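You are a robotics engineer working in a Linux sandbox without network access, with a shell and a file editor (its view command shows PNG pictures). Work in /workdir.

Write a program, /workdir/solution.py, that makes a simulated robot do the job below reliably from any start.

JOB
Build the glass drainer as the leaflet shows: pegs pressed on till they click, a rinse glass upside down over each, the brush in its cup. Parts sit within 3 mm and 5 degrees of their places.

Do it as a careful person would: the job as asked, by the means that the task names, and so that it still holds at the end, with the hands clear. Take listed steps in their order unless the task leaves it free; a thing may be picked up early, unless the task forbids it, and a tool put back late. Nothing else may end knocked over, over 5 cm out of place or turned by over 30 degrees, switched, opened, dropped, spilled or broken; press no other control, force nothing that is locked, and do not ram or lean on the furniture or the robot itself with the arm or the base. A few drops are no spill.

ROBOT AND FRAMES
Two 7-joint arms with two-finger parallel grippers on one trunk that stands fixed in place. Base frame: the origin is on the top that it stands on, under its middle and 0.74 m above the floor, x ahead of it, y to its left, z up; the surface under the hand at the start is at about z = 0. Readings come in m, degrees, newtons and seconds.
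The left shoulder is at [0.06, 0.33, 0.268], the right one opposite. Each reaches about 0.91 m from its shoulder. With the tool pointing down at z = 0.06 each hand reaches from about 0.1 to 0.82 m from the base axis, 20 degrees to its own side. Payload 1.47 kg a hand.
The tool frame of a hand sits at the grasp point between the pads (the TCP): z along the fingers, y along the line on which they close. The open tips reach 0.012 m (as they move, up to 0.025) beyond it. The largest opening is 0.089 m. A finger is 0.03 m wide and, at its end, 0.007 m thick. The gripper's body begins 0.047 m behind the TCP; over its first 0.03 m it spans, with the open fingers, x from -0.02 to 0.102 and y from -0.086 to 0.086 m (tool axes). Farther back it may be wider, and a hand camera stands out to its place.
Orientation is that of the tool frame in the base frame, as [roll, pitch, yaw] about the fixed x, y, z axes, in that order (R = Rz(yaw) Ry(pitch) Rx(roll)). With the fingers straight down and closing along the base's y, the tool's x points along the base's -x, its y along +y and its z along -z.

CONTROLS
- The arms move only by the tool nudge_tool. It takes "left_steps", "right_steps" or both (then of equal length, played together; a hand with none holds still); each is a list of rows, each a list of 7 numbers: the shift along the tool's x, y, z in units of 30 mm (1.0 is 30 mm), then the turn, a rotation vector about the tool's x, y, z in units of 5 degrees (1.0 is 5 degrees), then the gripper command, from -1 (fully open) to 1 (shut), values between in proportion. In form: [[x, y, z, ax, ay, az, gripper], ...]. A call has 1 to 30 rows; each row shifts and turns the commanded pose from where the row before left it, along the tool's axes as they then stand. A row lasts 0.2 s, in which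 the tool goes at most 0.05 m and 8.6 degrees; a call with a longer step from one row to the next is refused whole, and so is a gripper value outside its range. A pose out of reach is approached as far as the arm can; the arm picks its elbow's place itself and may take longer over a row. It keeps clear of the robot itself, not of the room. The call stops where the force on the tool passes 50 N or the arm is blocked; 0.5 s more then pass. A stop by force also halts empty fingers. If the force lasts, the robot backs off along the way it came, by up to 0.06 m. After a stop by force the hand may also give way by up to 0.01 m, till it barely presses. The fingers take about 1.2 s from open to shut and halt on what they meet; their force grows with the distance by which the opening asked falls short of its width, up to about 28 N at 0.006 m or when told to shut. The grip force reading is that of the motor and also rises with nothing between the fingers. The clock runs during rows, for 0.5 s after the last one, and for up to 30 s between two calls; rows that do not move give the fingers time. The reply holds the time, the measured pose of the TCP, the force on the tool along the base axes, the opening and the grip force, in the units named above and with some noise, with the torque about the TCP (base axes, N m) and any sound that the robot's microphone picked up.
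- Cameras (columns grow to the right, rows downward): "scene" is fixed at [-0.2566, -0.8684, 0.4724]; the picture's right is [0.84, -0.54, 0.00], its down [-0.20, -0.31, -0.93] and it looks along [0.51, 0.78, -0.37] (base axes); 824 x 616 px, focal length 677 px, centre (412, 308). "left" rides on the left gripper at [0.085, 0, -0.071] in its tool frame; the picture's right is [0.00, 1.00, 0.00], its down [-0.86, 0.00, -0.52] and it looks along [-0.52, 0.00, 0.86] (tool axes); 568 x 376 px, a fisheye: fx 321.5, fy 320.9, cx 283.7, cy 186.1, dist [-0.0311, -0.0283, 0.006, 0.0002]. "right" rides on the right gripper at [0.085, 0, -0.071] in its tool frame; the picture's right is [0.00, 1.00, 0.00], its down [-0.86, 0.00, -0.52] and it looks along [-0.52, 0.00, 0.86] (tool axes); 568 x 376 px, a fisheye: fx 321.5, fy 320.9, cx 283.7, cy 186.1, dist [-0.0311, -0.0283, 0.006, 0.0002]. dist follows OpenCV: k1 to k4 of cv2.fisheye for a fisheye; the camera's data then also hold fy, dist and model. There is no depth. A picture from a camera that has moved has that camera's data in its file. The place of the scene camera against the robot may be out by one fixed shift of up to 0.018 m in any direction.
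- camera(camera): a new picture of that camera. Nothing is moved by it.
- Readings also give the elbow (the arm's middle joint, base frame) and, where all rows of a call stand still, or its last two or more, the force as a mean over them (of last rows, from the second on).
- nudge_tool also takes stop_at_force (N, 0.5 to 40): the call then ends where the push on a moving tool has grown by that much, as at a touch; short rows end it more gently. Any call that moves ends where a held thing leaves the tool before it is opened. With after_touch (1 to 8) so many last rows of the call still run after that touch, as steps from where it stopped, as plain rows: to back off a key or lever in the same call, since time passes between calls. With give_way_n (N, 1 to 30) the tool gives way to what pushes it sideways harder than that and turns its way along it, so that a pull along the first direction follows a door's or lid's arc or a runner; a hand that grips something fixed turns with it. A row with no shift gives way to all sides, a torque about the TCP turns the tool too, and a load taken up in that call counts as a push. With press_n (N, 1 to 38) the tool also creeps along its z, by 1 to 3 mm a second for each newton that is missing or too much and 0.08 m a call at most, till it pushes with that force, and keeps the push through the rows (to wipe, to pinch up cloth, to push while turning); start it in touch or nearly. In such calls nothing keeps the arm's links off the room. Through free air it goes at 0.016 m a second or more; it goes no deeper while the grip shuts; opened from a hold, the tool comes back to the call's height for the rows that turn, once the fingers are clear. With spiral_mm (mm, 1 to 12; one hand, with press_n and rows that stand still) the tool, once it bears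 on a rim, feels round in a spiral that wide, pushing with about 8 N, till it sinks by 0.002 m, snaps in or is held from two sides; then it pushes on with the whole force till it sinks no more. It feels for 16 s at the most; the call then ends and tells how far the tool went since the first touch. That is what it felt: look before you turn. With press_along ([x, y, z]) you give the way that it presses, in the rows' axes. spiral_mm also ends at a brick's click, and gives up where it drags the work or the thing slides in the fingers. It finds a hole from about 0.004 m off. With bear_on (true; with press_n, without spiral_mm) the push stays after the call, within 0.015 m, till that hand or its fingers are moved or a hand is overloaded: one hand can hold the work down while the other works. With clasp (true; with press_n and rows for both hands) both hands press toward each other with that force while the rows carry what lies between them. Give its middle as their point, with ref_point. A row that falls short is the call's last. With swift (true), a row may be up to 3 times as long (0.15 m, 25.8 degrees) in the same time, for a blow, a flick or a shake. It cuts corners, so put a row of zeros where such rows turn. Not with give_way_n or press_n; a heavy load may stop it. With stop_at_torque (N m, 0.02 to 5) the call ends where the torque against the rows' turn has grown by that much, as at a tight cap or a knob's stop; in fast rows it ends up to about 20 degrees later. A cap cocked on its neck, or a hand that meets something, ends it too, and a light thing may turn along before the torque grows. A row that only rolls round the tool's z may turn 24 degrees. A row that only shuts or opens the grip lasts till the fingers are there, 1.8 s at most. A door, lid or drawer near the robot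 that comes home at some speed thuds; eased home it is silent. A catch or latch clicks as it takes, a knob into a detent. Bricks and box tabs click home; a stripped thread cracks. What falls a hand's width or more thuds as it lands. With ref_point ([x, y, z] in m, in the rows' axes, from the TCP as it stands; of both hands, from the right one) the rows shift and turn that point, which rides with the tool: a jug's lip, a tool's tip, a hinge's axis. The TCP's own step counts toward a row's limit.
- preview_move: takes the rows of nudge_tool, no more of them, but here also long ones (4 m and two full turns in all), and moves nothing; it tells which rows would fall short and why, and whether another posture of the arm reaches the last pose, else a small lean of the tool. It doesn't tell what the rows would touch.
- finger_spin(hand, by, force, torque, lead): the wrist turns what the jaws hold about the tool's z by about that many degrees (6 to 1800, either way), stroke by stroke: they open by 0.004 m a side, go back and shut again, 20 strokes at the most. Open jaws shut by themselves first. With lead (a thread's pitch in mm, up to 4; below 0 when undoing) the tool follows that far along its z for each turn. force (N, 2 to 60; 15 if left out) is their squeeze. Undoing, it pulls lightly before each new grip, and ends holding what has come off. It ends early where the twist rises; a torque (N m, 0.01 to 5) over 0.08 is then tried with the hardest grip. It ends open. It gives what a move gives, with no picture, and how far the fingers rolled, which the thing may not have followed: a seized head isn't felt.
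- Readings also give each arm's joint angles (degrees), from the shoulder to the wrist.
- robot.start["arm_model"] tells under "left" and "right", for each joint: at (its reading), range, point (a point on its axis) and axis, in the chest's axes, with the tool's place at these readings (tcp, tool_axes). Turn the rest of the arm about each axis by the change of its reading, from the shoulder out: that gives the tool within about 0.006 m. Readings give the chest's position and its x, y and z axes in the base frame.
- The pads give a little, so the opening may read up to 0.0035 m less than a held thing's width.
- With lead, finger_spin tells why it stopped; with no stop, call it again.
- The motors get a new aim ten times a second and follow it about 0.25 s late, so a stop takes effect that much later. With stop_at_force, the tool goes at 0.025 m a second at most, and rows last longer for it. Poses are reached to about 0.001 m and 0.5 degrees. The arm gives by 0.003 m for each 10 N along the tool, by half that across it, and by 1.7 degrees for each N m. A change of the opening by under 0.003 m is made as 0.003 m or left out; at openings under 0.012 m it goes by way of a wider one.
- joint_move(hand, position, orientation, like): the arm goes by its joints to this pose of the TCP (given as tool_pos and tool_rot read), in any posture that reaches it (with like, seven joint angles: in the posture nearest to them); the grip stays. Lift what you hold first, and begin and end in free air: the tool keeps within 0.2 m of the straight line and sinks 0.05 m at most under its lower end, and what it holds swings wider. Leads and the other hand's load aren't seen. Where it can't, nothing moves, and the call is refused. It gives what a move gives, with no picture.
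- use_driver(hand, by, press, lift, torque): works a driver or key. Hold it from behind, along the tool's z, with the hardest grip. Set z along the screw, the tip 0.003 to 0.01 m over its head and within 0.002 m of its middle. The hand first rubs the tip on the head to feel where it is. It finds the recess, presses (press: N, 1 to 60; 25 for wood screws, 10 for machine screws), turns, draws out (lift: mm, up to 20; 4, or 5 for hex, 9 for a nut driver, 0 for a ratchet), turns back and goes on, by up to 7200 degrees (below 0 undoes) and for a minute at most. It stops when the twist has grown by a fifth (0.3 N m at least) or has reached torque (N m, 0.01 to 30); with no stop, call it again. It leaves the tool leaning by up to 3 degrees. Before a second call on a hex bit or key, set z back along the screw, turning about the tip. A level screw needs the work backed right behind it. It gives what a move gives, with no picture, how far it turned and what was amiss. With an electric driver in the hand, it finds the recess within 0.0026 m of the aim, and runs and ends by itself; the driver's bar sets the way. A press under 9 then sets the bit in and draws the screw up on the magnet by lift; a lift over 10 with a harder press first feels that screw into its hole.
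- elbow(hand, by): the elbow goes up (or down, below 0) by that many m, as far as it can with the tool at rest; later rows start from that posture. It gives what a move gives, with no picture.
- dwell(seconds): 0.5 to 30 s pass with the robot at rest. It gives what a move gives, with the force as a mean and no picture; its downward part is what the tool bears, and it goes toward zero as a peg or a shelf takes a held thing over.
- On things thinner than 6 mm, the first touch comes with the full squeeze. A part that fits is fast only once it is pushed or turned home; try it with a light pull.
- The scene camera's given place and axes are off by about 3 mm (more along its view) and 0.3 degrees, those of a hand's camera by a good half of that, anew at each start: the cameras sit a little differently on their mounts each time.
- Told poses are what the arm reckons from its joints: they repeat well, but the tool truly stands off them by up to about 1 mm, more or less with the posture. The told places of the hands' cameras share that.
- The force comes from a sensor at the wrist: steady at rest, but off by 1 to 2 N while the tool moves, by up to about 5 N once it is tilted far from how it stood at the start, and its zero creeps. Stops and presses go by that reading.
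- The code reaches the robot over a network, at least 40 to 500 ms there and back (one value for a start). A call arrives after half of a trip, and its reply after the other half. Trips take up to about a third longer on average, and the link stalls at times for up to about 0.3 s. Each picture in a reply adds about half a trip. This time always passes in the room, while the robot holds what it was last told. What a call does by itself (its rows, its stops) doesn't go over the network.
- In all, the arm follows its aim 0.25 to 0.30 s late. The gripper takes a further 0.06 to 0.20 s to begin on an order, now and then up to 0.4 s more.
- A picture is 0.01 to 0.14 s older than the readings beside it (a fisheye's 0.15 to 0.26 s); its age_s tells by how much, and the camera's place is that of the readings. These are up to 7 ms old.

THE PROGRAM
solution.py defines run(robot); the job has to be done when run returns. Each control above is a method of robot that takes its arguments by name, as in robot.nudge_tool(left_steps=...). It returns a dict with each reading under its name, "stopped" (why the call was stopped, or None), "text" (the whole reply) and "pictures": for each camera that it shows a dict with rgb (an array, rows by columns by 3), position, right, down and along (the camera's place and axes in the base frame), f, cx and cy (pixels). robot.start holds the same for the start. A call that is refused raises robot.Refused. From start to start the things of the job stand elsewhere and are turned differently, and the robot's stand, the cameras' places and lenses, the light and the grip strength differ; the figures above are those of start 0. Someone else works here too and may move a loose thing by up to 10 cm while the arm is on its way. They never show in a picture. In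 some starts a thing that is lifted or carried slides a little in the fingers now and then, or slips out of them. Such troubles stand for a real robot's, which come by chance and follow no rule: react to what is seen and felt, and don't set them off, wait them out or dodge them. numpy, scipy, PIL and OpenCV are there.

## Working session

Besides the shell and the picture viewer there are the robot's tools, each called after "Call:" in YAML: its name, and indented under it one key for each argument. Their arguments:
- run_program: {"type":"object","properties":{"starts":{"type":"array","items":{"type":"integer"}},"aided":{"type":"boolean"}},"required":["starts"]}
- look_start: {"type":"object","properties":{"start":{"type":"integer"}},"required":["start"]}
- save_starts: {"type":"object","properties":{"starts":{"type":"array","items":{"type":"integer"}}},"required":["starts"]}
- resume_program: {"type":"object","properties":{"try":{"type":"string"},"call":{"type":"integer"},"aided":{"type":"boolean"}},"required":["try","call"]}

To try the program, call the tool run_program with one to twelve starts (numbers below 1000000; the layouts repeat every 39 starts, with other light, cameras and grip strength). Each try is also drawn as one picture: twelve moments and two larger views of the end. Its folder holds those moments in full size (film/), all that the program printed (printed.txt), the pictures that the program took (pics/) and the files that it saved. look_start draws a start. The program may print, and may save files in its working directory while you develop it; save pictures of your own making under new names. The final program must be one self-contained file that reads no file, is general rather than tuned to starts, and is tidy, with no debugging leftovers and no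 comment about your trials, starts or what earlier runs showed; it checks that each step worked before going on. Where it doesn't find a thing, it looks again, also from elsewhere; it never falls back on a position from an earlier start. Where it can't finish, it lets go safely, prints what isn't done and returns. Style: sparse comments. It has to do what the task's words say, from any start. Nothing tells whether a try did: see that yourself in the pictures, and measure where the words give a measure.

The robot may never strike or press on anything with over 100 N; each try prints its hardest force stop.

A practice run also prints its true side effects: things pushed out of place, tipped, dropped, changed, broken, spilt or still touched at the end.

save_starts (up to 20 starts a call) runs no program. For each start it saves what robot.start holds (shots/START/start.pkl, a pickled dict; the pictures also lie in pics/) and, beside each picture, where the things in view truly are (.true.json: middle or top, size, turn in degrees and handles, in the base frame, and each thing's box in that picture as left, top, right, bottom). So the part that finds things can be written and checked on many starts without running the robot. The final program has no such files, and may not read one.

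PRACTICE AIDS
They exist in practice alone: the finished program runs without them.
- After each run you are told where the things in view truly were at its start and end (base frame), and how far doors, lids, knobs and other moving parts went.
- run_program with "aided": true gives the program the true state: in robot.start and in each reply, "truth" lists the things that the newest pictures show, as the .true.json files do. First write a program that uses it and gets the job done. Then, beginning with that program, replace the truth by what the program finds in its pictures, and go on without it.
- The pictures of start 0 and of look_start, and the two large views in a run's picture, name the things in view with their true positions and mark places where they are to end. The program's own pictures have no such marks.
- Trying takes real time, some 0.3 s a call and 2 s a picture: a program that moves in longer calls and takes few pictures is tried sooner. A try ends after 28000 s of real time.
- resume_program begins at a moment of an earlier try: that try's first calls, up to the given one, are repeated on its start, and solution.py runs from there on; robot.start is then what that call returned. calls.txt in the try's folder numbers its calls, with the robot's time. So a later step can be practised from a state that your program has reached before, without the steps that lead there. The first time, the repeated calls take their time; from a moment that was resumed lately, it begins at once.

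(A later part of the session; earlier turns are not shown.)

```bash
cd /workdir && cat src/50_plan.py src/55_ways.py
```

```text
# ---------------------------------------------------------------- planning

HAND_ROOM, ARM_ROOM, TRAVEL_ROOM, TRAVEL_HEIGHT = 0.005, 0.016, 0.026, 0.135
JOINT_PACE = np.array([1.0, 1.0, 0.8, 0.8, 0.5, 0.5, 0.25])


def strain(q):
    """Cost of postures: low for an elbow that is up, with all joints well inside their ranges."""
    edge = np.minimum(q - Q_MIN, Q_MAX - q)
    cost = (np.maximum(0, 1 - edge / rad(25)) ** 2).sum(-1) * 1.5
    cost += 0.5 * q[..., 2] ** 2 + 0.15 * q[..., 4] ** 2 + 0.6 * np.maximum(0, -q[..., 1] - 0.5) ** 2
    cost += 1.5 * np.maximum(0, abs(q[..., 0]) - 1.7) ** 2 + 8 * np.maximum(0, 1 - wrist_out(q) / 0.2) ** 2
    return cost + 1.5 * np.maximum(0, 1 - abs(q[..., 5]) / rad(30)) ** 2 + 1.0 * (q[..., 5] < 0)


def effort(a, b):
    return norm((a - b) * JOINT_PACE, axis=-1)


def untried(world, hand, q):
    """Whether the postures and their tool poses differ from all that the arm has failed to reach."""
    fresh, failed = np.ones(len(q), bool), [posture for h, posture in world.refused if h == hand]
    T = tool_pose(hand, q) if failed else None
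    for posture in failed:
        fresh &= (effort(q, posture) > 0.2) & (abs((T - tool_pose(hand, posture)) * (1, 1, 1, 12)).max((1, 2)) > 0.1)
    return fresh


class Reach:
    """A tool pose, the hover pose from which a straight move gets there, and the postures at both."""

    def __init__(self, index, T, hover, q, q_hover, cost):
        self.index, self.T, self.hover, self.q, self.q_hover, self.cost = index, T, hover, q, q_hover, cost


def reaches(space, T, back, costs=0.0, near=None, count=1):
    """The best few ways to reach any of the tool poses T, each coming from T shifted by back."""
    back, costs = np.broadcast_to(back, (len(T), 3)), np.broadcast_to(costs, len(T))
    stages = (0.25, 0.5, 0.75, 1.0) if back.any() else ()
    index = np.nonzero(norm(T[:, :3, 3] - 0.247 * T[:, :3, 2] - SHOULDER[space.hand], axis=1) < 0.735)[0]
    if not len(index):
        return []
    room = np.min([space.hand_room(pose(back[index] * s) @ T[index]) for s in (0, *stages)], 0)
    index, room = index[room > HAND_ROOM], room[room > HAND_ROOM]
    n, q = postures(space.hand, T[index])
    cost = (costs[index] + 2.5 * np.maximum(0, 1 - room / 0.03) ** 2 + 3.5 * space.crowding(T[index]))[n] + strain(q)
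    if near is not None:
        cost += 0.25 * effort(q, near)
    order = np.argsort(cost)
    order = order[cost[order] < 10]
    order = order[untried(space.world, space.hand, q[order])]
    found, used = [], np.zeros(len(T), bool)
    while len(order) and len(found) < count:
        batch, order = order[:120], order[120:]
        room = space.arm_room(link_poses(space.hand, q[batch]))
        batch, room = batch[room > ARM_ROOM], room[room > ARM_ROOM]
        at, good, which = q[batch], np.ones(len(batch), bool), index[n[batch]]
        if not len(batch):
            continue
        for s in stages:
            after, reached = follow(space.hand, at, pose(back[which] * s) @ T[which])
            room = np.minimum(room, space.arm_room(link_poses(space.hand, after)))
            good &= reached & within_limits(after, 6) & (abs(after - at).max(1) < rad(16))
            at = after
        good &= (room > ARM_ROOM) & (space.room(at) > 0.012)
        total = cost[batch] + 1.5 * np.maximum(0, 1 - room / 0.05) ** 2
        for i in np.argsort(total):
            k = which[i]
            if good[i] and not used[k]:
                used[k] = True
                found.append(Reach(k, T[k], pose(back[k]) @ T[k], q[batch[i]], at[i], total[i]))
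        order = order[~used[index[n[order]]]]
    return sorted(found, key=lambda r: r.cost)[:count]


def line(a, b):
    return np.linspace(a, b, 2 + int(effort(a, b) / 0.035))


def route(space, start, goal, rng):
    """Postures to pass on the way from start to goal, above the parts on the bench where it can; or None."""
    def height(q):
        balls = move_balls(tool_pose(space.hand, q), np.concatenate([space.fingers, space.load]))
        return (balls[..., 2] - balls[..., 3]).min(1)

    def free(a, b, floor=0.0):
        q = line(a, b)
        need = np.minimum(ends[0] - 0.002 + 0.08 * effort(q, start), ends[1] - 0.002 + 0.08 * effort(q, goal))
        need = np.minimum(need, TRAVEL_ROOM)
        parts = (np.s_[len(q) // 8::6], np.s_[:])
        return height(q).min() > floor and all((space.room(q[s]) > need[s]).all() for s in parts)

    def raised(q):
        missing = TRAVEL_HEIGHT - height(q[None])[0]
        for lift in (missing + 0.03, missing, missing / 2) if missing > 0.01 else ():
            up, reached = follow(space.hand, q[None], pose(lift * Z)[None] @ tool_pose(space.hand, q))
            if reached[0] and within_limits(up[0], 6) and free(q, up[0]):
                return up[0]
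        return q

    def shortened(path, floor):
        out, i = [] if a is start else [a], 0
        while i < len(path) - 1:
            i = next((j for j in range(len(path) - 1, i + 1, -1) if free(path[i], path[j], floor)), i + 1)
            out.append(path[i])
        return out if b is goal else out + [goal]

    ends = space.room(np.array([start, goal]))
    if gap(*tool_pose(space.hand, np.array([start, goal])))[0] < 0.1 and free(start, goal):
        return [goal]
    a, b = raised(start), raised(goal)
    floor = min(TRAVEL_HEIGHT, *height(np.array([a, b]))) - 0.015
    if free(a, b, floor):
        return shortened([a, b], floor)
    low, high = Q_MIN + rad(10), Q_MAX - rad(10)
    spread = np.linspace(0.1, 0.6, 400)[:, None] / np.sqrt(JOINT_PACE)
    vias = np.clip(a + (b - a) * rng.uniform(0.2, 0.8, (400, 1)) + rng.normal(size=(400, 7)) * spread, low, high)
    vias = vias[space.room(vias) > TRAVEL_ROOM + 0.01]
    length = effort(vias, a) + effort(vias, b) + 2 * tool_pose(space.hand, vias)[:, 2, 3]
    for via in vias[np.argsort(length)[:60]]:
        if free(a, via, floor) and free(via, b, floor):
            return shortened([a, via, b], floor)
    trees = [([a], [None]), ([b], [None])]
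    for i in range(900):
        aim = np.clip((a + b) / 2 + rng.normal(size=7) * (0.5 + i / 600) / np.sqrt(JOINT_PACE), low, high)
        for side, longest in ((i % 2, 0.5), (1 - i % 2, 9.0)):
            nodes, parents = trees[side]
            k = int(np.argmin(effort(np.array(nodes), aim)))
            aim = nodes[k] + (aim - nodes[k]) * min(1, longest / (effort(aim, nodes[k]) + 1e-9))
            if not free(nodes[k], aim, floor / 2):
                break
            nodes.append(aim)
            parents.append(k)
        else:
            halves = []
            for nodes, parents in trees:
                k, half = len(nodes) - 1, []
                while k is not None:
                    half.append(nodes[k])
                    k = parents[k]
                halves.append(half)
            return shortened(halves[0][::-1] + halves[1][1:], floor / 2)
    return None


def legs(a, b):
    """A joint-space line cut into pieces short enough for joint_move to keep the posture."""
    longest = rad([40, 35, 45, 35, 45, 40, 90] if min(a[5], b[5]) > rad(10) else [16, 16, 20, 16, 24, 20, 40])
    count = max(1, int(np.ceil((abs(b - a) / longest).max())))
    return np.linspace(a, b, count + 1)[1:]

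# ---------------------------------------------------------------- ways to get a part to its seat

HOVER = 0.075
UPRIGHT = {"pan": 0, "peg": 0, "glass": 180, "brush": 0}
ROLLS = np.array([0, 15, -15, 30, -30, 45, -45])


def symmetries(kind):
    return turn(2, np.arange(0, 360, 180 if kind == "pan" else 15))


def load_balls(kind, G):
    """Balls of a part in the tool's frame, where G is the tool's pose in the part's."""
    return move_balls(inv(G)[None], BALLS[kind])[0]


def release_opening(width):
    return min(width + 0.014, FULL_OPENING)


class Way:
    """Who takes a part and how, and what follows: a seat, a hand-over and a seat, or a stop on the bench."""

    def __init__(self, thing, hand, grip, pick, cost, seat=None, second=None, stop=None):
        self.thing, self.hand, self.grip, self.pick, self.cost = thing, hand, grip, pick, cost
        self.seat, self.second, self.stop = seat, second, stop


class Planner:
    def __init__(self, world):
        self.world = world

    def under(self, kind, T):
        """What a part at this pose covers so closely that the fingers need not keep off it."""
        if kind == "pan":
            return self.world.all("base") if T[2, 3] > 0.01 else []
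        return [peg for peg in self.world.all("peg") if kind == "glass" and norm((peg.T - T)[:2, 3]) < 0.012]

    def picks(self, thing, hand, grip, skip=(), near=None, count=1):
        turns, costs = symmetries(thing.kind), 0.0
        if thing.rest % 180:
            turns, costs = turn(2, heading(-thing.T[2]) + ROLLS), abs(ROLLS) / 15
        T = thing.T @ turns @ grip.T
        back = HOVER * unit(Z - T[:, :3, 2] * (thing.kind != "pan"))
        space = Space(self.world, hand, grip.opening, skip=(thing, *self.under(thing.kind, thing.T), *skip))
        return reaches(space, T, back, costs, near, count)

    def placings(self, thing, hand, G, width, seat, skip=(), near=None, count=1):
        T = self.world.base.T @ SEATS[thing.kind][seat] @ symmetries(thing.kind) @ G
        under = self.under(thing.kind, self.world.base.T @ SEATS[thing.kind][seat])
        space = Space(self.world, hand, release_opening(width), skip=(thing, *under, *skip))
        return reaches(space, T, (0.085 if thing.kind == "glass" else 0.06) * Z, near=near, count=count)

    def meetings(self, thing, giver, G, width, grip, skip=(), count=1):
        """Pairs of reaches at which the other hand can take a part from the giver with this grip."""
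        taker, n, rng = other(giver), 1200, np.random.default_rng(0)
        place = rng.uniform((0.2, -0.2, 0.14), (0.48, 0.2, 0.3), (n, 3))
        yaw = heading(SHOULDER[giver] - SHOULDER[taker]) + rng.uniform(-60, 60, n)
        taking = pose(place) @ turn(2, yaw) @ turn(1, rng.uniform(45, 135, n)) @ turn(2, rng.uniform(0, 360, n))
        opening = release_opening(width)
        rolls = [turn(2, heading(G[:3, 1]) - heading(grip.T[:3, 1]) + a) @ grip.T for a in (90, -90)]
        rolls = [S for S in rolls if min(
            ball_gaps(move_balls(G[None], hand_balls(a)), move_balls(S[None], hand_balls(b))).min()
            for a, b in ((width, grip.opening), (width, grip.width), (opening, grip.width))) > 0.004]
        if not rolls:
            return []
        giving = taking @ inv(np.array(rolls)[np.arange(n) % len(rolls)]) @ G
        cost = 4 * place[:, 2] + 1.0 * (1 - abs(giving[:, 2, 1])) * (1 - giving[:, 2, 2] ** 2)
        for hand, T in ((giver, giving), (taker, taking)):
            index, q = postures(hand, T, 8.0, 15)
            least = np.full(n, np.inf)
            np.minimum.at(least, index, strain(q) + 9 * ~untried(self.world, hand, q))
            cost += least
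        skip, found = (thing, *skip), []
        for i in np.argsort(cost)[:120]:
            if not np.isfinite(cost[i]) or len(found) >= count:
                break
            space = Space(self.world, giver, opening, skip=skip)
            for give in reaches(space, giving[i:i + 1], -0.06 * giving[i, :3, 2]):
                arm = link_balls(giver, link_poses(giver, np.array([give.q, give.q_hover]))).reshape(-1, 4)
                space = Space(self.world, taker, grip.opening, skip=skip, neighbour=arm)
                loaded = Space(self.world, giver, width, load_balls(thing.kind, G), skip)
                for take in reaches(space, taking[i:i + 1], -0.07 * taking[i, :3, 2]):
                    if min(space.room(take.q[None])[0], loaded.room(give.q[None])[0]) > TRAVEL_ROOM:
                        found.append((give, take))
        return found

    def stops(self, thing, hand, G, width, rest, skip=(), near=None, count=4):
        """Ways to set a held part down on a free spot in this rest: (reach, pose of the part)."""
        kind, skip = thing.kind, (thing, *skip)
        spots, room = self.world.spots(skip)
        span = np.array([norm(spots - SHOULDER[h][:2], axis=1) for h in (hand, other(hand))])
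        weight = {"glass": 1.0, "pan": 0.5}.get(kind, 0.15)
        cost = 40 * np.maximum(0, 0.12 - room) + 10 * np.maximum(0, abs(span[0] - 0.45) - 0.13)
        cost += 10 * weight * np.maximum(0, abs(span[1] - 0.45) - 0.13)
        cost += 20 * np.maximum(0, 0.2 - spots[:, 0])
        cost[room < (0.13 if kind == "pan" else 0.07)] = np.inf
        space = Space(self.world, hand, release_opening(width), skip=skip)
        found = []
        for _ in range(10):
            k = int(np.argmin(cost))
            if not np.isfinite(cost[k]) or len(found) >= count:
                break
            final = resting(kind, rest, spots[k])
            if rest in (0, 180):
                final = final @ turn(2, -heading(G[:3, 1]) + 90)
            poses, costs = [], []
            slant = (0, 10, 18) if kind == "peg" and rest == 0 and lean(G @ DOWN) > 40 else (0,)
            for s, yaw in itertools.product(slant, range(0, 360, 15)):
                pivot = pose([*spots[k], 0])
                T = pivot @ turn(2, yaw) @ inv(pivot) @ final
                T = T @ spin(rad(s) * unit(np.cross(-G[:3, 2], Z))) if s else T
                poses.append(pose(-lowest(kind, T) * Z) @ T)
                costs.append(s / 12)
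            for reach in reaches(space, np.array(poses) @ G, 0.06 * Z, np.array(costs), near):
                reach.cost += cost[k]
                P = poses[reach.index]
                found.append((reach, resting(kind, rest, spots[k], heading(P[:3, 1]) - 90)))
            cost[norm(spots - spots[k], axis=1) < 0.09] = np.inf
        return sorted(found, key=lambda f: f[0].cost)

    def takings(self, thing, skip):
        found = []
        for hand in HANDS:
            mine = []
            for grip in sorted(GRIPS[thing.kind, thing.rest], key=lambda g: g.cost):
                if len(mine) >= 4 and thing.rest in (0, 180):
                    break
                mine += [Way(thing, hand, grip, r, r.cost + grip.cost) for r in self.picks(thing, hand, grip, skip)]
            found += mine
        return sorted(found, key=lambda way: way.cost)

    def finish(self, thing, takings, seat, skip):
        """The best way to the seat that needs no stop."""
        kind, found = thing.kind, []
        if thing.rest == UPRIGHT[kind]:
            for way in takings:
                if not found or way.cost + way.grip.cost < min(w.cost for w in found):
                    for put in self.placings(thing, way.hand, way.grip.T, way.grip.width, seat, skip):
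                        cost = way.cost + put.cost + way.grip.cost
                        found.append(Way(thing, way.hand, way.grip, way.pick, cost, seat))
        elif kind in ("glass", "brush"):
            for hand in HANDS:
                mine = [way for way in takings if way.hand == hand]
                puts = [(put.cost + 2 * grip.cost, grip) for grip in GRIPS[kind, UPRIGHT[kind]] if mine
                        for put in self.placings(thing, other(hand), grip.T, grip.width, seat, skip)]
                pairs = [(way.cost + cost, way, grip) for way in mine for cost, grip in puts]
                for cost, way, grip in sorted(pairs, key=lambda p: p[0])[:3]:
                    if self.meetings(thing, hand, way.grip.T, way.grip.width, grip, skip):
                        found.append(Way(thing, hand, way.grip, way.pick, cost, seat, grip))
                        break
        return min(found, key=lambda way: way.cost, default=None)

    def way(self, thing, seat, stops, skip=()):
        """The best way to the seat with this many stops on the bench, or None."""
        takings = self.takings(thing, skip)
        if not stops:
            return self.finish(thing, takings, seat, skip)
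        stand = thing.kind == "peg" and thing.rest != 0 and stops == 1
        found = []
        for way in takings[:8 if stand else 3]:
            if found and way.cost > min(w.cost for w in found) - 1:
                break
            rest = 0 if stand else thing.rest
            for put, T in self.stops(thing, way.hand, way.grip.T, way.grip.width, rest, skip, count=2 if stand else 4):
                after = self.way(Thing(thing.kind, T), seat, stops - 1, (thing, *skip))
                if after:
                    cost = way.cost + put.cost + after.cost
                    found.append(Way(thing, way.hand, way.grip, way.pick, cost, stop=(put, T)))
                    break
        return min(found, key=lambda way: way.cost, default=None)

    def any_way(self, things, seat, skip=(), least=0):
        for stops in range(least, 3):
            ways = [way for way in (self.way(thing, seat, stops, skip) for thing in things) if way]
            if ways:
                return min(ways, key=lambda way: way.cost)
        return None

    def choose(self, kind, seat):
        """The best way to fill a seat; where other parts hem in all that could, a way to move one of those aside."""
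        loose = [thing for thing in self.world.things if thing.seat is None and thing.kind in SEATS]
        wanted = [thing for thing in loose if thing.kind == kind]
        wanted = [thing for thing in wanted if thing.propped] or wanted
        way = self.any_way(wanted, seat)
        pairs = [(norm(a.middle - b.middle), a, b) for a in wanted for b in loose if a is not b]
        for distance, thing, neighbour in sorted(pairs, key=lambda pair: pair[0]):
            if not way and distance < 0.2 and self.any_way([thing], seat, (neighbour,)):
                way = self.any_way([neighbour], 0, least=1)
        return way
```

```bash
cd /workdir && cat src/80_job.py
```

```text
# ---------------------------------------------------------------- the job

PATIENCE = 12
AIMS = 0.002 * np.array([0 * X, X, -X, Y, -Y])


class Job:
    def __init__(self, robot):
        self.body = Body(robot)
        self.world, self.planner = self.body.world, Planner(self.body.world)
        self.sight, self.base_touched = Sight(self.body), False

    def fits(self, hand, T, planned, opening, skip):
        """Whether a corrected pose is still near the planned one, with room for the hand."""
        distance, angle = gap(T, planned)
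        return distance < 0.015 and angle < 12 and Space(self.world, hand, opening, skip=skip).hand_room(T[None])[0] > 0.001

    def clasp(self, hand, thing, G, width):
        body = self.body
        self.sight.touched()
        body.fingers(hand, 0.0)
        if abs(body.opening(hand) + 0.0015 - width) > 0.005:
            raise Mishap(f"the {hand} fingers did not close on the {thing.kind}")
        body.holds[hand] = Hold(thing, G, width)

    def take(self, way):
        body, thing, hand, grip = self.body, way.thing, way.hand, way.grip
        planned, back = thing.T, way.pick.hover[:3, 3] - way.pick.T[:3, 3]
        body.fingers(hand, grip.opening)
        body.travel(hand, way.pick.q_hover, way.pick.q)
        for start, end in ((1, 0.55), (0.55, 0)):
            self.sight.confirm(hand, thing)
            T = thing.T @ inv(planned) @ way.pick.T
            if not self.fits(hand, T, way.pick.T, grip.opening, [thing, *self.planner.under(thing.kind, thing.T)]):
                raise Mishap(f"the {thing.kind} cannot be taken as planned")
            body.exits[hand] = pose(back) @ T
            if not end:
                self.world.things.remove(thing)
                body.loss = thing.middle
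            body.move(hand, pose(start * back) @ T, pose(end * back) @ T, stop_at_force=6)
        self.clasp(hand, thing, grip.T, grip.width)
        lifted = move_balls(body.exits[hand][None], body.load(hand))[0]
        under_trunk = (FIXED.distance(lifted[:, :3]) - lifted[:, 3]).min() < 0.01
        body.move(hand, pose(0.015 * Z) @ T, pose(0.025 * Z) @ T if under_trunk else body.exits[hand])
        body.exits[hand] = None

    def height(self, hand, T):
        return self.body.pose(hand)[2, 3] - T[2, 3]

    def lower(self, hand, T):
        """Lowers a held part toward the tool pose T until it bears."""
        body = self.body
        body.exits[hand] = pose(self.height(hand, T) * Z) @ T
        self.sight.touched()
        body.move(hand, body.exits[hand])
        for height, pace, force in ((0.032, 0.01, 4), (0.004, 0.01, 4), (-0.004, 0.001, 3)):
            if body.slide(hand, pose(height * Z) @ T, pace=pace, stop_at_force=force):
                break

    def insert(self, hand, T, clicks):
        """Lowers a held part onto its seat and presses where it has to; returns whether it is home."""
        body, snaps = self.body, self.body.snaps
        presses = [dict(press_n=30, spiral_mm=4), dict(press_n=38, spiral_mm=4)]
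        if not clicks:
            presses = [dict(press_n=7), dict(press_n=8, spiral_mm=4)]
        self.lower(hand, T)
        for press in presses:
            if body.snaps == snaps if clicks else self.height(hand, T) > 0.003:
                rows = [np.eye(4)] * (3 if "spiral_mm" in press else 15)
                body.nudge(hand, rows, press_along=(-T[2, :3]).tolist(), **press)
        body.exits[hand][:2, 3] = body.pose(hand)[:2, 3]
        if clicks:
            return body.snaps > snaps or self.height(hand, T) < 0.001
        return self.height(hand, T) < 0.003

    def let_go(self, hand):
        hold, self.body.holds[hand] = self.body.holds[hand], None
        self.body.fingers(hand, release_opening(hold.width))

    def release(self, hand, T, seat=None):
        thing = self.body.holds[hand].thing
        thing.T, thing.seat = T, seat
        self.world.things.append(thing)
        self.let_go(hand)
        self.body.withdraw(hand)

    def set_down(self, hand, put, T):
        """Sets a held part down on the bench by a reach that leaves it at the pose T."""
        body, hold = self.body, self.body.holds[hand]
        part = put.T @ inv(hold.G)
        body.travel(hand, put.q_hover, put.q)
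        self.sight.finder.digest(self.sight.check_hold(hand))
        if not self.fits(hand, part @ hold.G, put.T, release_opening(hold.width), []):
            raise Mishap(f"the {hold.thing.kind} cannot be set down as planned")
        self.lower(hand, part @ hold.G)
        if self.height(hand, part @ hold.G) > 0.012:
            body.fail(hand, f"met something under the {hold.thing.kind}")
        self.release(hand, T)
        body.loss = hold.thing.middle
        self.sight.snap(hand)

    def hand_over(self, giver, grip):
        body, taker, hold = self.body, other(giver), self.body.holds[giver]
        meetings = self.planner.meetings(hold.thing, giver, hold.G, hold.width, grip)
        if not meetings:
            raise Mishap("the hands find no place to meet")
        give, take = meetings[0]
        G = hold.G @ inv(give.T) @ take.T
        body.travel(giver, give.q)
        body.fingers(taker, grip.opening)
        body.travel(taker, take.q_hover, take.q)
        self.sight.check_hold(giver)
        T = body.pose(giver) @ inv(hold.G) @ G
        distance, angle = gap(T, take.T)
        if distance > 0.015 or angle > 15:
            raise Mishap(f"the {hold.thing.kind} has slid too far to be handed over")
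        body.exits[taker] = T @ inv(take.T) @ take.hover
        body.move(taker, body.exits[taker], T, stop_at_force=6)
        self.clasp(taker, hold.thing, G, grip.width)
        body.exits[taker], body.exits[giver] = None, give.hover
        self.let_go(giver)
        body.withdraw(giver)

    def seat(self, hand, seat):
        body, world, hold = self.body, self.world, self.body.holds[hand]
        thing, kind = hold.thing, hold.thing.kind
        puts = world.all("base") and self.planner.placings(thing, hand, hold.G, hold.width, seat, near=body.joints(hand))
        if not puts:
            raise Mishap(f"the {hand} hand cannot bring the {kind} to its place")
        put = puts[0]
        place = inv(world.base.T) @ put.T @ inv(hold.G)
        body.travel(hand, put.q_hover, put.q)
        self.base_touched = True
        for aim in AIMS:
            self.sight.check_base(self.sight.check_hold(hand))
            T = world.base.T @ pose(aim) @ place @ hold.G
            if not self.fits(hand, T, put.T, release_opening(hold.width), self.planner.under(kind, world.base.T @ place)):
                raise Mishap(f"the {kind} cannot be put on as planned")
            if self.insert(hand, T, clicks=kind == "peg"):
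                break
            body.withdraw(hand)
        else:
            raise Mishap(f"the {kind} did not go home")
        self.release(hand, world.base.T @ place, seat)
        body.loss = thing.middle
        self.sight.inspect(thing)
        self.base_touched = False

    def advance(self, kind, seat):
        """Brings one part to its seat, or one stop nearer to it."""
        if "base" in self.world.missing() or all(thing.seat is not None for thing in self.world.all(kind)):
            self.sight.search()
        way = self.world.all("base") and self.planner.choose(kind, seat)
        if not way:
            self.world.refused.clear()
            self.world.things = [thing for thing in self.world.things if thing.kind != kind or thing.seat is not None]
            raise Mishap(f"no {kind} was found that can be brought to the base")
        self.take(way)
        if way.stop:
            return self.set_down(way.hand, *way.stop)
        if way.second:
            self.hand_over(way.hand, way.second)
        self.seat(other(way.hand) if way.second else way.hand, seat)

    def put_away(self, hand):
        hold, near = self.body.holds[hand], self.body.joints(hand)
        stops = [stop for rest in RESTS[hold.thing.kind]
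                 for stop in self.planner.stops(hold.thing, hand, hold.G, hold.width, rest, near=near, count=2)]
        if not stops:
            raise Mishap(f"there is no room to set the {hold.thing.kind} down")
        self.set_down(hand, *min(stops, key=lambda stop: stop[0].cost))

    def free_hands(self):
        body = self.body
        for hand in HANDS:
            if not body.holds[hand] and body.asked[hand] == 0:
                body.fingers(hand, release_opening(body.opening(hand)))
            body.withdraw(hand)
        for hand in HANDS:
            if body.holds[hand]:
                self.put_away(hand)

    def recover(self):
        body, known = self.body, list(self.world.things)
        self.free_hands()
        self.sight.touched()
        if body.loss is not None and self.world.missing():
            self.sight.look(body.loss * (1, 1, 0), 0.3)
        if self.world.all("base") and (self.base_touched or self.world.missing()):
            self.sight.inspect()
            self.base_touched = False
        if self.world.missing():
            self.sight.search(body.loss)
        for thing in [thing for thing in self.world.things if thing not in known and thing.kind in SEATS]:
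            if self.sight.finder.borne(thing):
                self.sight.study(thing)

    def build(self):
        """Fills the seats in order; returns the last mishap if it has to give up."""
        failures, trouble, fewest = 0, None, len(self.world.open_seats())
        while (self.world.open_seats() or trouble) and failures < PATIENCE:
            try:
                if trouble:
                    self.recover()
                trouble = None
                for kind, seat in self.world.open_seats()[:1]:
                    self.advance(kind, seat)
                failures += 0.25
            except Mishap as mishap:
                failures, trouble = failures + 1, mishap
            if len(self.world.open_seats()) < fewest:
                failures, fewest = 0, len(self.world.open_seats())
                self.world.refused.clear()
        return trouble

    def let_down(self, hand):
        """Lowers a held part straight down until it bears, and leaves it there."""
        body = self.body
        body.exits[hand] = T = body.pose(hand)
        body.slide(hand, pose(-T[2, 3] * Z) @ T, pace=0.015, stop_at_force=4)
        if body.holds[hand]:
            self.let_go(hand)
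        body.withdraw(hand)

    def stand_clear(self):
        body = self.body
        for _ in range(3):
            with suppress(Mishap):
                self.free_hands()
        for hand in HANDS:
            with suppress(Mishap):
                if body.holds[hand]:
                    self.let_down(hand)
                parts = np.array([(*thing.middle, 0.06) for thing in self.world.assembly]).reshape(-1, 4)
                if ball_gaps(body.balls(hand), parts).min(initial=1) < 0.08:
                    body.park(hand, parts, parts)

    def work(self):
        try:
            self.sight.begin()
            trouble = self.build()
        finally:
            self.stand_clear()
        if self.world.open_seats():
            left = ", ".join(f"{kind} {KIT[kind] - seat}" for kind, seat in self.world.open_seats())
            print(f"Not done: {left} ({trouble or 'it would not stay in place'})")
        else:
            print(f"The drainer is built, but not checked: {trouble}" if trouble else "The drainer is built.")


def run(robot):
    Job(robot).work()
```

```bash
cd /workdir && cat src/60_view.py src/65_body.py
```

```text
# ---------------------------------------------------------------- pictures

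MOUNT = pose([0.08507, 0, -0.0705]) @ turn(2, 90) @ turn(0, -31.15)
RING = np.stack([np.cos(np.arange(16) * np.pi / 8), np.sin(np.arange(16) * np.pi / 8)], 1)


def sample(image, uv, outside=0.0):
    """The image's values at any array of pixel positions."""
    flat = np.clip(uv.reshape(-1, 2), -9, 9000).astype(np.float32)
    rows = np.resize(flat, (len(flat) // 1000 + 1, 1000, 2))
    out = cv2.remap(image, rows, None, cv2.INTER_LINEAR, borderValue=outside)
    return out.reshape(-1, *image.shape[2:])[:len(flat)].reshape(uv.shape[:-1] + image.shape[2:])


def disc(size):
    return cv2.getStructuringElement(cv2.MORPH_ELLIPSE, (size, size))


def soft(x):
    return np.clip(x + 0.5, 0, 1)


class Camera:
    """A hand camera: its lens, how it sits off its told place, and the chroma in which it shows the bench."""

    def __init__(self, picture):
        self.focal, self.centre = np.array([picture["f"], picture["fy"]]), np.array([picture["cx"], picture["cy"]])
        self.bend = [*picture["dist"][::-1], 1]
        self.error, self.tones = np.eye(4), []
        rows, columns = np.shape(picture["rgb"])[:2]
        flat = (np.dstack(np.meshgrid(np.arange(columns), np.arange(rows))) - self.centre) / self.focal
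        angles = np.linspace(0, 1.35, 200)
        angle = np.interp(norm(flat, axis=2), angles * np.polyval(self.bend, angles ** 2), angles)
        self.rays = np.dstack([unit(flat) * np.sin(angle)[..., None], np.cos(angle)]).astype(np.float32)

    def project(self, p):
        r = np.hypot(p[..., 0], p[..., 1]) + 1e-12
        angle = np.minimum(np.arctan2(r, p[..., 2]), 1.35)
        return p[..., :2] * (angle * np.polyval(self.bend, angle ** 2) / r)[..., None] * self.focal + self.centre

    def tone(self, chroma):
        brown = chroma[(chroma > (0.26, 0.35)).all(1) & (chroma < (0.7, 0.9)).all(1)]
        if len(brown) > 0.04 * len(chroma):
            self.tones.append(np.median(brown, 0))
        return np.median(self.tones or [(0.34, 0.51)], 0).astype(np.float32)


class View:
    """A hand camera's picture as maps of the kit's colours, with the robot's own body masked out."""

    def __init__(self, camera, picture, opening, balls):
        axes = Rotation.from_matrix(np.array([picture[k] for k in ("right", "down", "along")]).T)
        self.camera, self.told = camera, pose(picture["position"], axes.as_matrix())
        self.rgb = cv2.GaussianBlur(np.asarray(picture["rgb"], np.float32), (0, 0), 0.7)
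        log = np.log(cv2.GaussianBlur(self.rgb, (0, 0), 1.0) + 3)
        self.light, self.free = log[..., 1], np.ones(log.shape[:2], np.float32)
        self.free[:2] = self.free[-12:] = self.free[:, :2] = self.free[:, -2:] = 0
        self.mask(balls)
        self.mask(move_balls(self.told[None] @ inv(MOUNT), hand_balls(opening)[len(PALM):] + (0, 0, 0, 0.002))[0])
        chroma = log[..., :2] - log[..., 1:]
        red, yellow = np.moveaxis(chroma - camera.tone(chroma[self.free > 0][::7]), 2, 0)
        # Shade and glare on the bench move its chroma along a line; green is the way off that line.
        green = 0.35 * yellow - red
        solid, vivid = soft((green - 0.075) / 0.08), soft((green + 0.25 * yellow - 0.16) / 0.05)
        teal = soft((-yellow - 0.22) / 0.15) * soft((green - 0.35) / 0.15)
        tan = soft((green - 0.025) / 0.04) * soft((yellow - 0.04) / 0.1) * soft((0.14 - green) / 0.06)
        pale = solid * soft((0.23 - green) / 0.06)
        self.colours = {"solid": solid, "pale": pale, "cream": pale * soft((yellow + 0.3) / 0.08),
                        "green": vivid * (1 - teal), "teal": teal, "tan": tan}

    @property
    def T(self):
        return self.told @ self.camera.error

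    @property
    def eye(self):
        return self.T[:3, 3]

    def project(self, points):
        T = self.T
        return self.camera.project((points - T[:3, 3]) @ T[:3, :3])

    def mask(self, balls):
        for centre, radius in zip(apply(inv(self.T), balls[:, :3]), balls[:, 3]):
            if norm(centre) > 1.05 * radius and unit(centre)[2] > 0.1:
                across = swing(Z, centre)[:3, :2].T * np.tan(np.arcsin(radius / norm(centre)))
                outline = self.camera.project(unit(centre) + RING @ across)
                cv2.fillPoly(self.free, [np.round(outline).astype(np.int32)], 0.0)

    def shows(self, points):
        """Whether the points are in the picture and clear of the robot."""
        return sample(self.free, self.project(points)) > 0.99

    def edges(self, uv, normals, piece, bare, reach):
        """How far along each normal a piece ends (pixels) and how plainly (0 to 1); bare: nothing is behind it."""
        t, n = np.arange(-reach - 6, reach + 7), np.arange(len(uv))
        at = uv[:, None] + t[:, None] * normals[:, None]
        maps = self.colours[piece.colour], self.colours["solid"], self.free, self.rgb
        own, solid, free, rgb = (sample(image, at) for image in maps)
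        t, free = t[3:-3], free[:, :-6] * free[:, 6:] * (abs(t[3:-3]) <= reach)
        if piece.hole:
            rgb = np.maximum.accumulate(norm(np.log((rgb + 3) / (rgb[:, :1] + 3)), axis=2), 1)[..., None]
            own = own[:, :1] * soft((0.16 - rgb[..., 0]) / 0.12)
        else:
            own = np.where((bare & (solid.min(1) < 0.3))[:, None], solid, own)
        step, sharp = np.clip(own[:, :-6] - own[:, 6:], 0, 1) * free, 0.3 + own[:, 2:-4] - own[:, 4:-2]
        if piece.colour == "tan":
            change = np.log(rgb[:, 1:-5] + 3) - np.log(rgb[:, 5:-1] + 3)
            sharp = norm(change - 0.7 * change.mean(2, keepdims=True), axis=2) / 0.1
            step = np.minimum(sharp, 1) * free
        best = np.argmax(step * sharp / (1 + (t / (1.5 * reach)) ** 2), 1)
        contrast = rgb[n, best] - rgb[n, best + 6]
        if piece.colour == "teal" and not piece.hole:
            contrast -= contrast.mean(1, keepdims=True)
        slope = np.maximum(0, ((rgb[:, 2:-4] - rgb[:, 4:-2]) * contrast[:, None]).sum(2))
        weight = slope ** 3 * (abs(t - t[best, None]) <= 3) + 1e-6 * (t == t[best, None])
        return weight @ t / weight.sum(1) + 0.25, step[n, best]


# ---------------------------------------------------------------- the bench and what stands on it

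CELL = 0.01
CELLS = np.dstack(np.meshgrid(np.arange(-0.9, 1.3, CELL), np.arange(-1.3, 1.3, CELL), [0.0])).reshape(260, -1, 3)
CLUTTER_HEIGHT = 0.28


def cell_of(points):
    return (points[..., :2] - CELLS[0, 0, :2]) / CELL


def hull_of(points):
    mask = np.zeros(CELLS.shape[:2], np.uint8)
    cv2.fillConvexPoly(mask, cv2.convexHull(np.round(cell_of(points)).astype(np.int32)), 1)
    return mask


def depth_in(mask):
    return cv2.distanceTransform(mask.astype(np.uint8), cv2.DIST_L2, 5) * np.float32(CELL)


class World:
    """The things found so far. The arms stay over the bench seen, and high over whatever else hides it."""

    def __init__(self, balls):
        self.things, self.refused = [], []
        self.wood, self.clear, self.looks = np.zeros((3, *CELLS.shape[:2]))
        self.known = np.zeros(CELLS.shape[:2], bool)
        self.span = np.min([norm(CELLS - SHOULDER[hand] * (1, 1, 0), axis=2) for hand in HANDS], 0)
        stood = balls[:, None, :2] + (balls[:, None, 3:] + 0.02) * RING
        self.stood = np.concatenate([stood.reshape(-1, 2), CELLS[self.span < 0.2, :2]])
        self.update()

    def all(self, kind):
        return [thing for thing in self.things if thing.kind == kind]

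    @property
    def base(self):
        return self.all("base")[0]

    @property
    def assembly(self):
        return self.all("base") + [thing for thing in self.things if thing.seat is not None]

    def missing(self):
        return [kind for kind, count in KIT.items() if len(self.all(kind)) < count]

    def open_seats(self):
        filled = [(thing.kind, thing.seat) for thing in self.things]
        return [(kind, seat) for kind in SEATS for seat in range(KIT[kind])[::-1] if (kind, seat) not in filled]

    def absorb(self, view):
        span = norm(CELLS - view.eye, axis=2)
        shown = view.shows(CELLS) & (span < 2.6 * view.eye[2])
        wood = shown & (sample(view.colours["solid"], view.project(CELLS)) < 0.2)
        _, labels, stats, _ = cv2.connectedComponentsWithStats(wood.astype(np.uint8), connectivity=4)
        worth = np.clip((0.95 - span) / 0.3, 0.1, 1)
        wood = worth * (wood & (stats[labels, cv2.CC_STAT_AREA] > 120))
        self.wood += wood
        self.clear += wood
        self.looks += worth * shown

    def backs(self, eye, rays):
        """Whether the rays end on the bench."""
        ends = eye + rays * (eye[2] / np.maximum(-rays[..., 2:], 1e-3))
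        return sample(self.bench_depth, cell_of(ends)) > 0.015

    def update(self):
        outline = np.concatenate([CELLS[self.wood > 0, :2], CELLS[self.span < 0.06, :2]])
        bench, open_side = hull_of(outline), []
        for leaflet in self.all("leaflet"):
            open_side = [CELLS[self.span < 0.2, :2] - 0.25 * leaflet.T[:2, 1]]
        room = hull_of(np.concatenate([outline, self.stood, *open_side]))
        self.covered = Solids(FIXTURES + self.things).distance(CELLS + 0.003 * Z) < 0.025
        self.known |= self.covered
        clutter = (self.wood == 0) & ~self.known & (self.span > 0.17)
        clutter = cv2.morphologyEx((clutter & (room > 0)).astype(np.uint8), cv2.MORPH_OPEN, disc(7))
        self.bench_depth, self.room_depth, self.clutter_gap = depth_in(bench), depth_in(room), depth_in(1 - clutter)

    def beyond(self, points):
        """Distance from the points to the walls and to things that are not of the kit."""
        cells = cell_of(points)
        over = np.hypot(sample(self.clutter_gap, cells), np.maximum(points[..., 2] - CLUTTER_HEIGHT, 0))
        return np.minimum(sample(self.room_depth, cells), over)

    def inside(self, points):
        return sample(self.bench_depth, cell_of(points)) - 0.02

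    def spots(self, skip):
        """Places on the bench, and the free room round each."""
        points = CELLS[::2, ::2][self.bench_depth[::2, ::2] > 0.09] + 0.01 * Z
        room = Solids(FIXTURES + [t for t in self.things if t not in skip]).distance(points)
        return points[:, :2], np.minimum(room, self.beyond(points))

    def unexplored(self):
        """How much each cell needs another look."""
        inside = self.bench_depth > 0
        edge = ~inside & (depth_in(~inside) < 0.15)
        need = inside * ~self.covered * np.maximum(0, 1 - self.clear) + edge * np.maximum(0, 1 - 2 * self.looks)
        return need * (self.span < 0.85)


# ---------------------------------------------------------------- moving the arms

FOLDED = rad([[0, -40, 0, 40, 0, 80, 0], [0, -15, 0, 60, 0, 75, 0], [0, -20, 0, 95, 0, 110, 0]])
COMPASS = unit(np.array([way for way in itertools.product((-1, 0, 1), (-1, 0, 1), (0, 1)) if any(way)]))


class Mishap(Exception):
    pass


class Hold:
    """A part in the fingers: the tool's pose in the part's frame, and the width held."""

    def __init__(self, thing, G, width):
        self.thing, self.G, self.width = thing, G, width


class Body:
    def __init__(self, robot):
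        self.robot, self.reply = robot, robot.start
        self.asked = dict.fromkeys(HANDS, FULL_OPENING)
        self.holds, self.exits = dict.fromkeys(HANDS), dict.fromkeys(HANDS)
        self.aims = {hand: self.joints(hand) for hand in HANDS}
        self.snaps, self.loss = 0, None
        self.cameras = {hand: Camera(robot.start["pictures"][hand]) for hand in HANDS}
        self.world = World(np.concatenate([self.balls(hand) for hand in HANDS]))
        self.rng = np.random.default_rng(0)

    def pose(self, hand):
        axes = Rotation.from_euler("xyz", self.reply[f"{hand}_tool_rot"], degrees=True)
        return pose(self.reply[f"{hand}_tool_pos"], axes.as_matrix())

    def joints(self, hand):
        return from_reading(hand, self.reply[f"{hand}_joint angles"])

    def opening(self, hand):
        return self.reply[f"{hand}_gripper_width"]

    def load(self, hand):
        hold = self.holds[hand]
        return load_balls(hold.thing.kind, hold.G) if hold else np.zeros((0, 4))

    def balls(self, hand, q=None):
        q = self.joints(hand)[None] if q is None else q
        return body_balls(hand, q, np.concatenate([hand_balls(self.opening(hand)), self.load(hand)])).reshape(-1, 4)

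    def space(self, hand, alone=False):
        neighbour = None if alone else self.balls(other(hand))
        return Space(self.world, hand, self.opening(hand), self.load(hand), neighbour=neighbour)

    def command(self, control, **arguments):
        """Calls a control, counts the clicks heard and checks the holds; returns why it stopped short, if it did."""
        try:
            self.reply = control(**arguments)
        except self.robot.Refused:
            return "refused"
        self.snaps += any("snap" in row or "click" in row for row in self.reply["text"].splitlines() if "heard" in row)
        for hand, hold in self.holds.items():
            if hold and self.opening(hand) < hold.width - 0.009:
                self.holds[hand], self.loss = None, self.pose(hand)[:3, 3]
                raise Mishap(f"the {hold.thing.kind} slipped from the {hand} hand")
        return self.reply["stopped"]

    def fail(self, hand, what):
        self.world.refused.append((hand, self.aims[hand]))
        self.rest()
        raise Mishap(f"the {hand} arm {what}")

    def nudge(self, hand, steps, **options):
        grip = float(np.clip(1 - 2 * self.asked[hand] / FULL_OPENING, -1, 1))
        rows = [[*map(float, S[:3, 3] / 0.03), *map(float, deg(rotvec(S)) / 5), grip] for S in steps]
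        return self.command(self.robot.nudge_tool, **{f"{hand}_steps": rows}, **options)

    def fingers(self, hand, opening):
        if opening != self.asked[hand]:
            self.asked[hand] = opening
            self.nudge(hand, [np.eye(4)])

    def rest(self, seconds=0.5):
        self.command(self.robot.dwell, seconds=seconds)

    def slide(self, hand, *goals, pace=0.025, **options):
        """Straight moves of the tool; returns why they stopped short, if they did."""
        poses = [self.pose(hand)]
        for goal in goals:
            distance, angle = gap(poses[-1], goal)
            count = int(np.clip(np.ceil(max(distance / pace, angle / 6)), 1, 30 // len(goals)))
            poses += [between(poses[-1], goal, (i + 1) / count) for i in range(count)]
        return self.nudge(hand, [inv(a) @ b for a, b in zip(poses, poses[1:])], **options)

    def move(self, hand, *goals, **options):
        if self.slide(hand, *goals, **options) or gap(self.pose(hand), goals[-1])[0] > 0.008:
            self.fail(hand, "stopped short")

    def withdraw(self, hand):
        """Takes the hand back out to where it came in from."""
        if self.exits[hand] is not None:
            self.move(hand, between(self.pose(hand), self.exits[hand], 0.15), self.exits[hand])
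            self.exits[hand] = None

    def ease_out(self, hand):
        """Shifts a tool that has too little room to swing, without turning it."""
        space, q, T = self.space(hand), self.joints(hand), self.pose(hand)
        least, best = space.room(q[None])[0], None
        if least > 0.018:
            return
        at, clear, score = np.tile(q, (len(COMPASS), 1)), np.ones(len(COMPASS), bool), least
        for distance in np.arange(0.015, 0.16, 0.015):
            goals = pose(distance * COMPASS) @ T
            at, reached = follow(hand, at, goals)
            room = space.room(at)
            clear &= reached & within_limits(at, 4) & (room > least - 0.002)
            scores = np.where(clear, np.minimum(room, 0.035) - 0.05 * distance, -1)
            if scores.max() > score:
                score, best = scores.max(), goals[scores.argmax()]
        if best is not None:
            self.slide(hand, best, stop_at_force=8)

    def swing_to(self, hand, q):
        """A short move by the joints, or else by the tool along the same way; returns whether it got there."""
        T = tool_pose(hand, q)
        angles = Rotation.from_matrix(T[:3, :3]).as_euler("xyz", degrees=True)
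        stopped = self.command(self.robot.joint_move, hand=hand, position=T[:3, 3].tolist(),
                               orientation=angles.tolist(), like=to_reading(hand, q).tolist())
        if stopped == "refused":
            stopped = self.slide(hand, *tool_pose(hand, np.linspace(self.joints(hand), q, 4)[1:]))
        return not stopped and norm(self.balls(hand) - self.balls(hand, q[None]), axis=1).max() < 0.05

    def walk(self, hand, path):
        for goal in path:
            for q in legs(self.joints(hand), goal):
                before = self.joints(hand)
                if not self.swing_to(hand, q):
                    self.swing_to(hand, before)
                    self.fail(hand, "did not get where it was sent")

    def route(self, hand, goal, alone=False):
        return route(self.space(hand, alone), self.joints(hand), goal, self.rng)

    def clear(self, hand, postures, room):
        return ball_gaps(self.balls(hand, np.array(postures)), self.balls(other(hand))).min() > room

    def travel(self, hand, goal, *then):
        """Goes to a posture through free air; the other arm gives way, also for the postures that follow."""
        self.aims[hand] = (goal, *then)[-1]
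        self.ease_out(hand)
        path = self.route(hand, goal, alone=True)
        if path:
            swept = np.concatenate([line(a, b)[::3] for a, b in zip([self.joints(hand), *path], path)] + [[goal, *then]])
            if not self.clear(hand, swept, 0.04):
                if not self.holds[other(hand)]:
                    self.park(other(hand), self.balls(hand, swept), self.balls(hand, np.array([goal, *then])))
                path = self.route(hand, goal) if self.clear(hand, [goal], 0.01) else None
        if not path:
            self.fail(hand, "finds no free way")
        self.walk(hand, path)

    def park(self, hand, swept, needed):
        """Folds an arm away from the balls that the other arm will sweep and needs."""
        self.ease_out(hand)
        now = self.joints(hand)
        q = np.array([(j, *shape[1:6], now[6]) for shape in FOLDED for j in rad(np.arange(-160, 161, 10))])
        room = self.space(hand).room(q)
        balls = self.balls(hand, q).reshape(len(q), -1, 4)[:, 3:-22]
        apart = np.array([(ball_gaps(b, swept).min(), ball_gaps(b, needed).min()) for b in balls])
        cost = 0.25 * effort(q, now) + 30 * np.maximum(0, 0.05 - room)
        cost += (4 * np.maximum(0, 0.2 - apart) + 100 * np.maximum(0, 0.055 - apart)) @ (0.5, 1)
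        for i in np.argsort(cost):
            path = room[i] > TRAVEL_ROOM and untried(self.world, hand, q[i:i + 1])[0] and self.route(hand, q[i])
            if path:
                self.aims[hand] = q[i]
                return self.walk(hand, path)

    def picture(self, hand):
        self.rest()
        return self.robot.camera(camera=hand)["pictures"][hand]

    def view(self, hand, picture, mask_load=True):
        links = link_poses(hand, self.joints(hand)[None])
        balls = [link_balls(hand, links)[0], self.balls(other(hand)), FIXTURE_BALLS]
        balls += [move_balls(links[:, 6], self.load(hand) + (0, 0, 0, 0.003))[0]] * mask_load
        return View(self.cameras[hand], picture, self.opening(hand), np.concatenate(balls))
```

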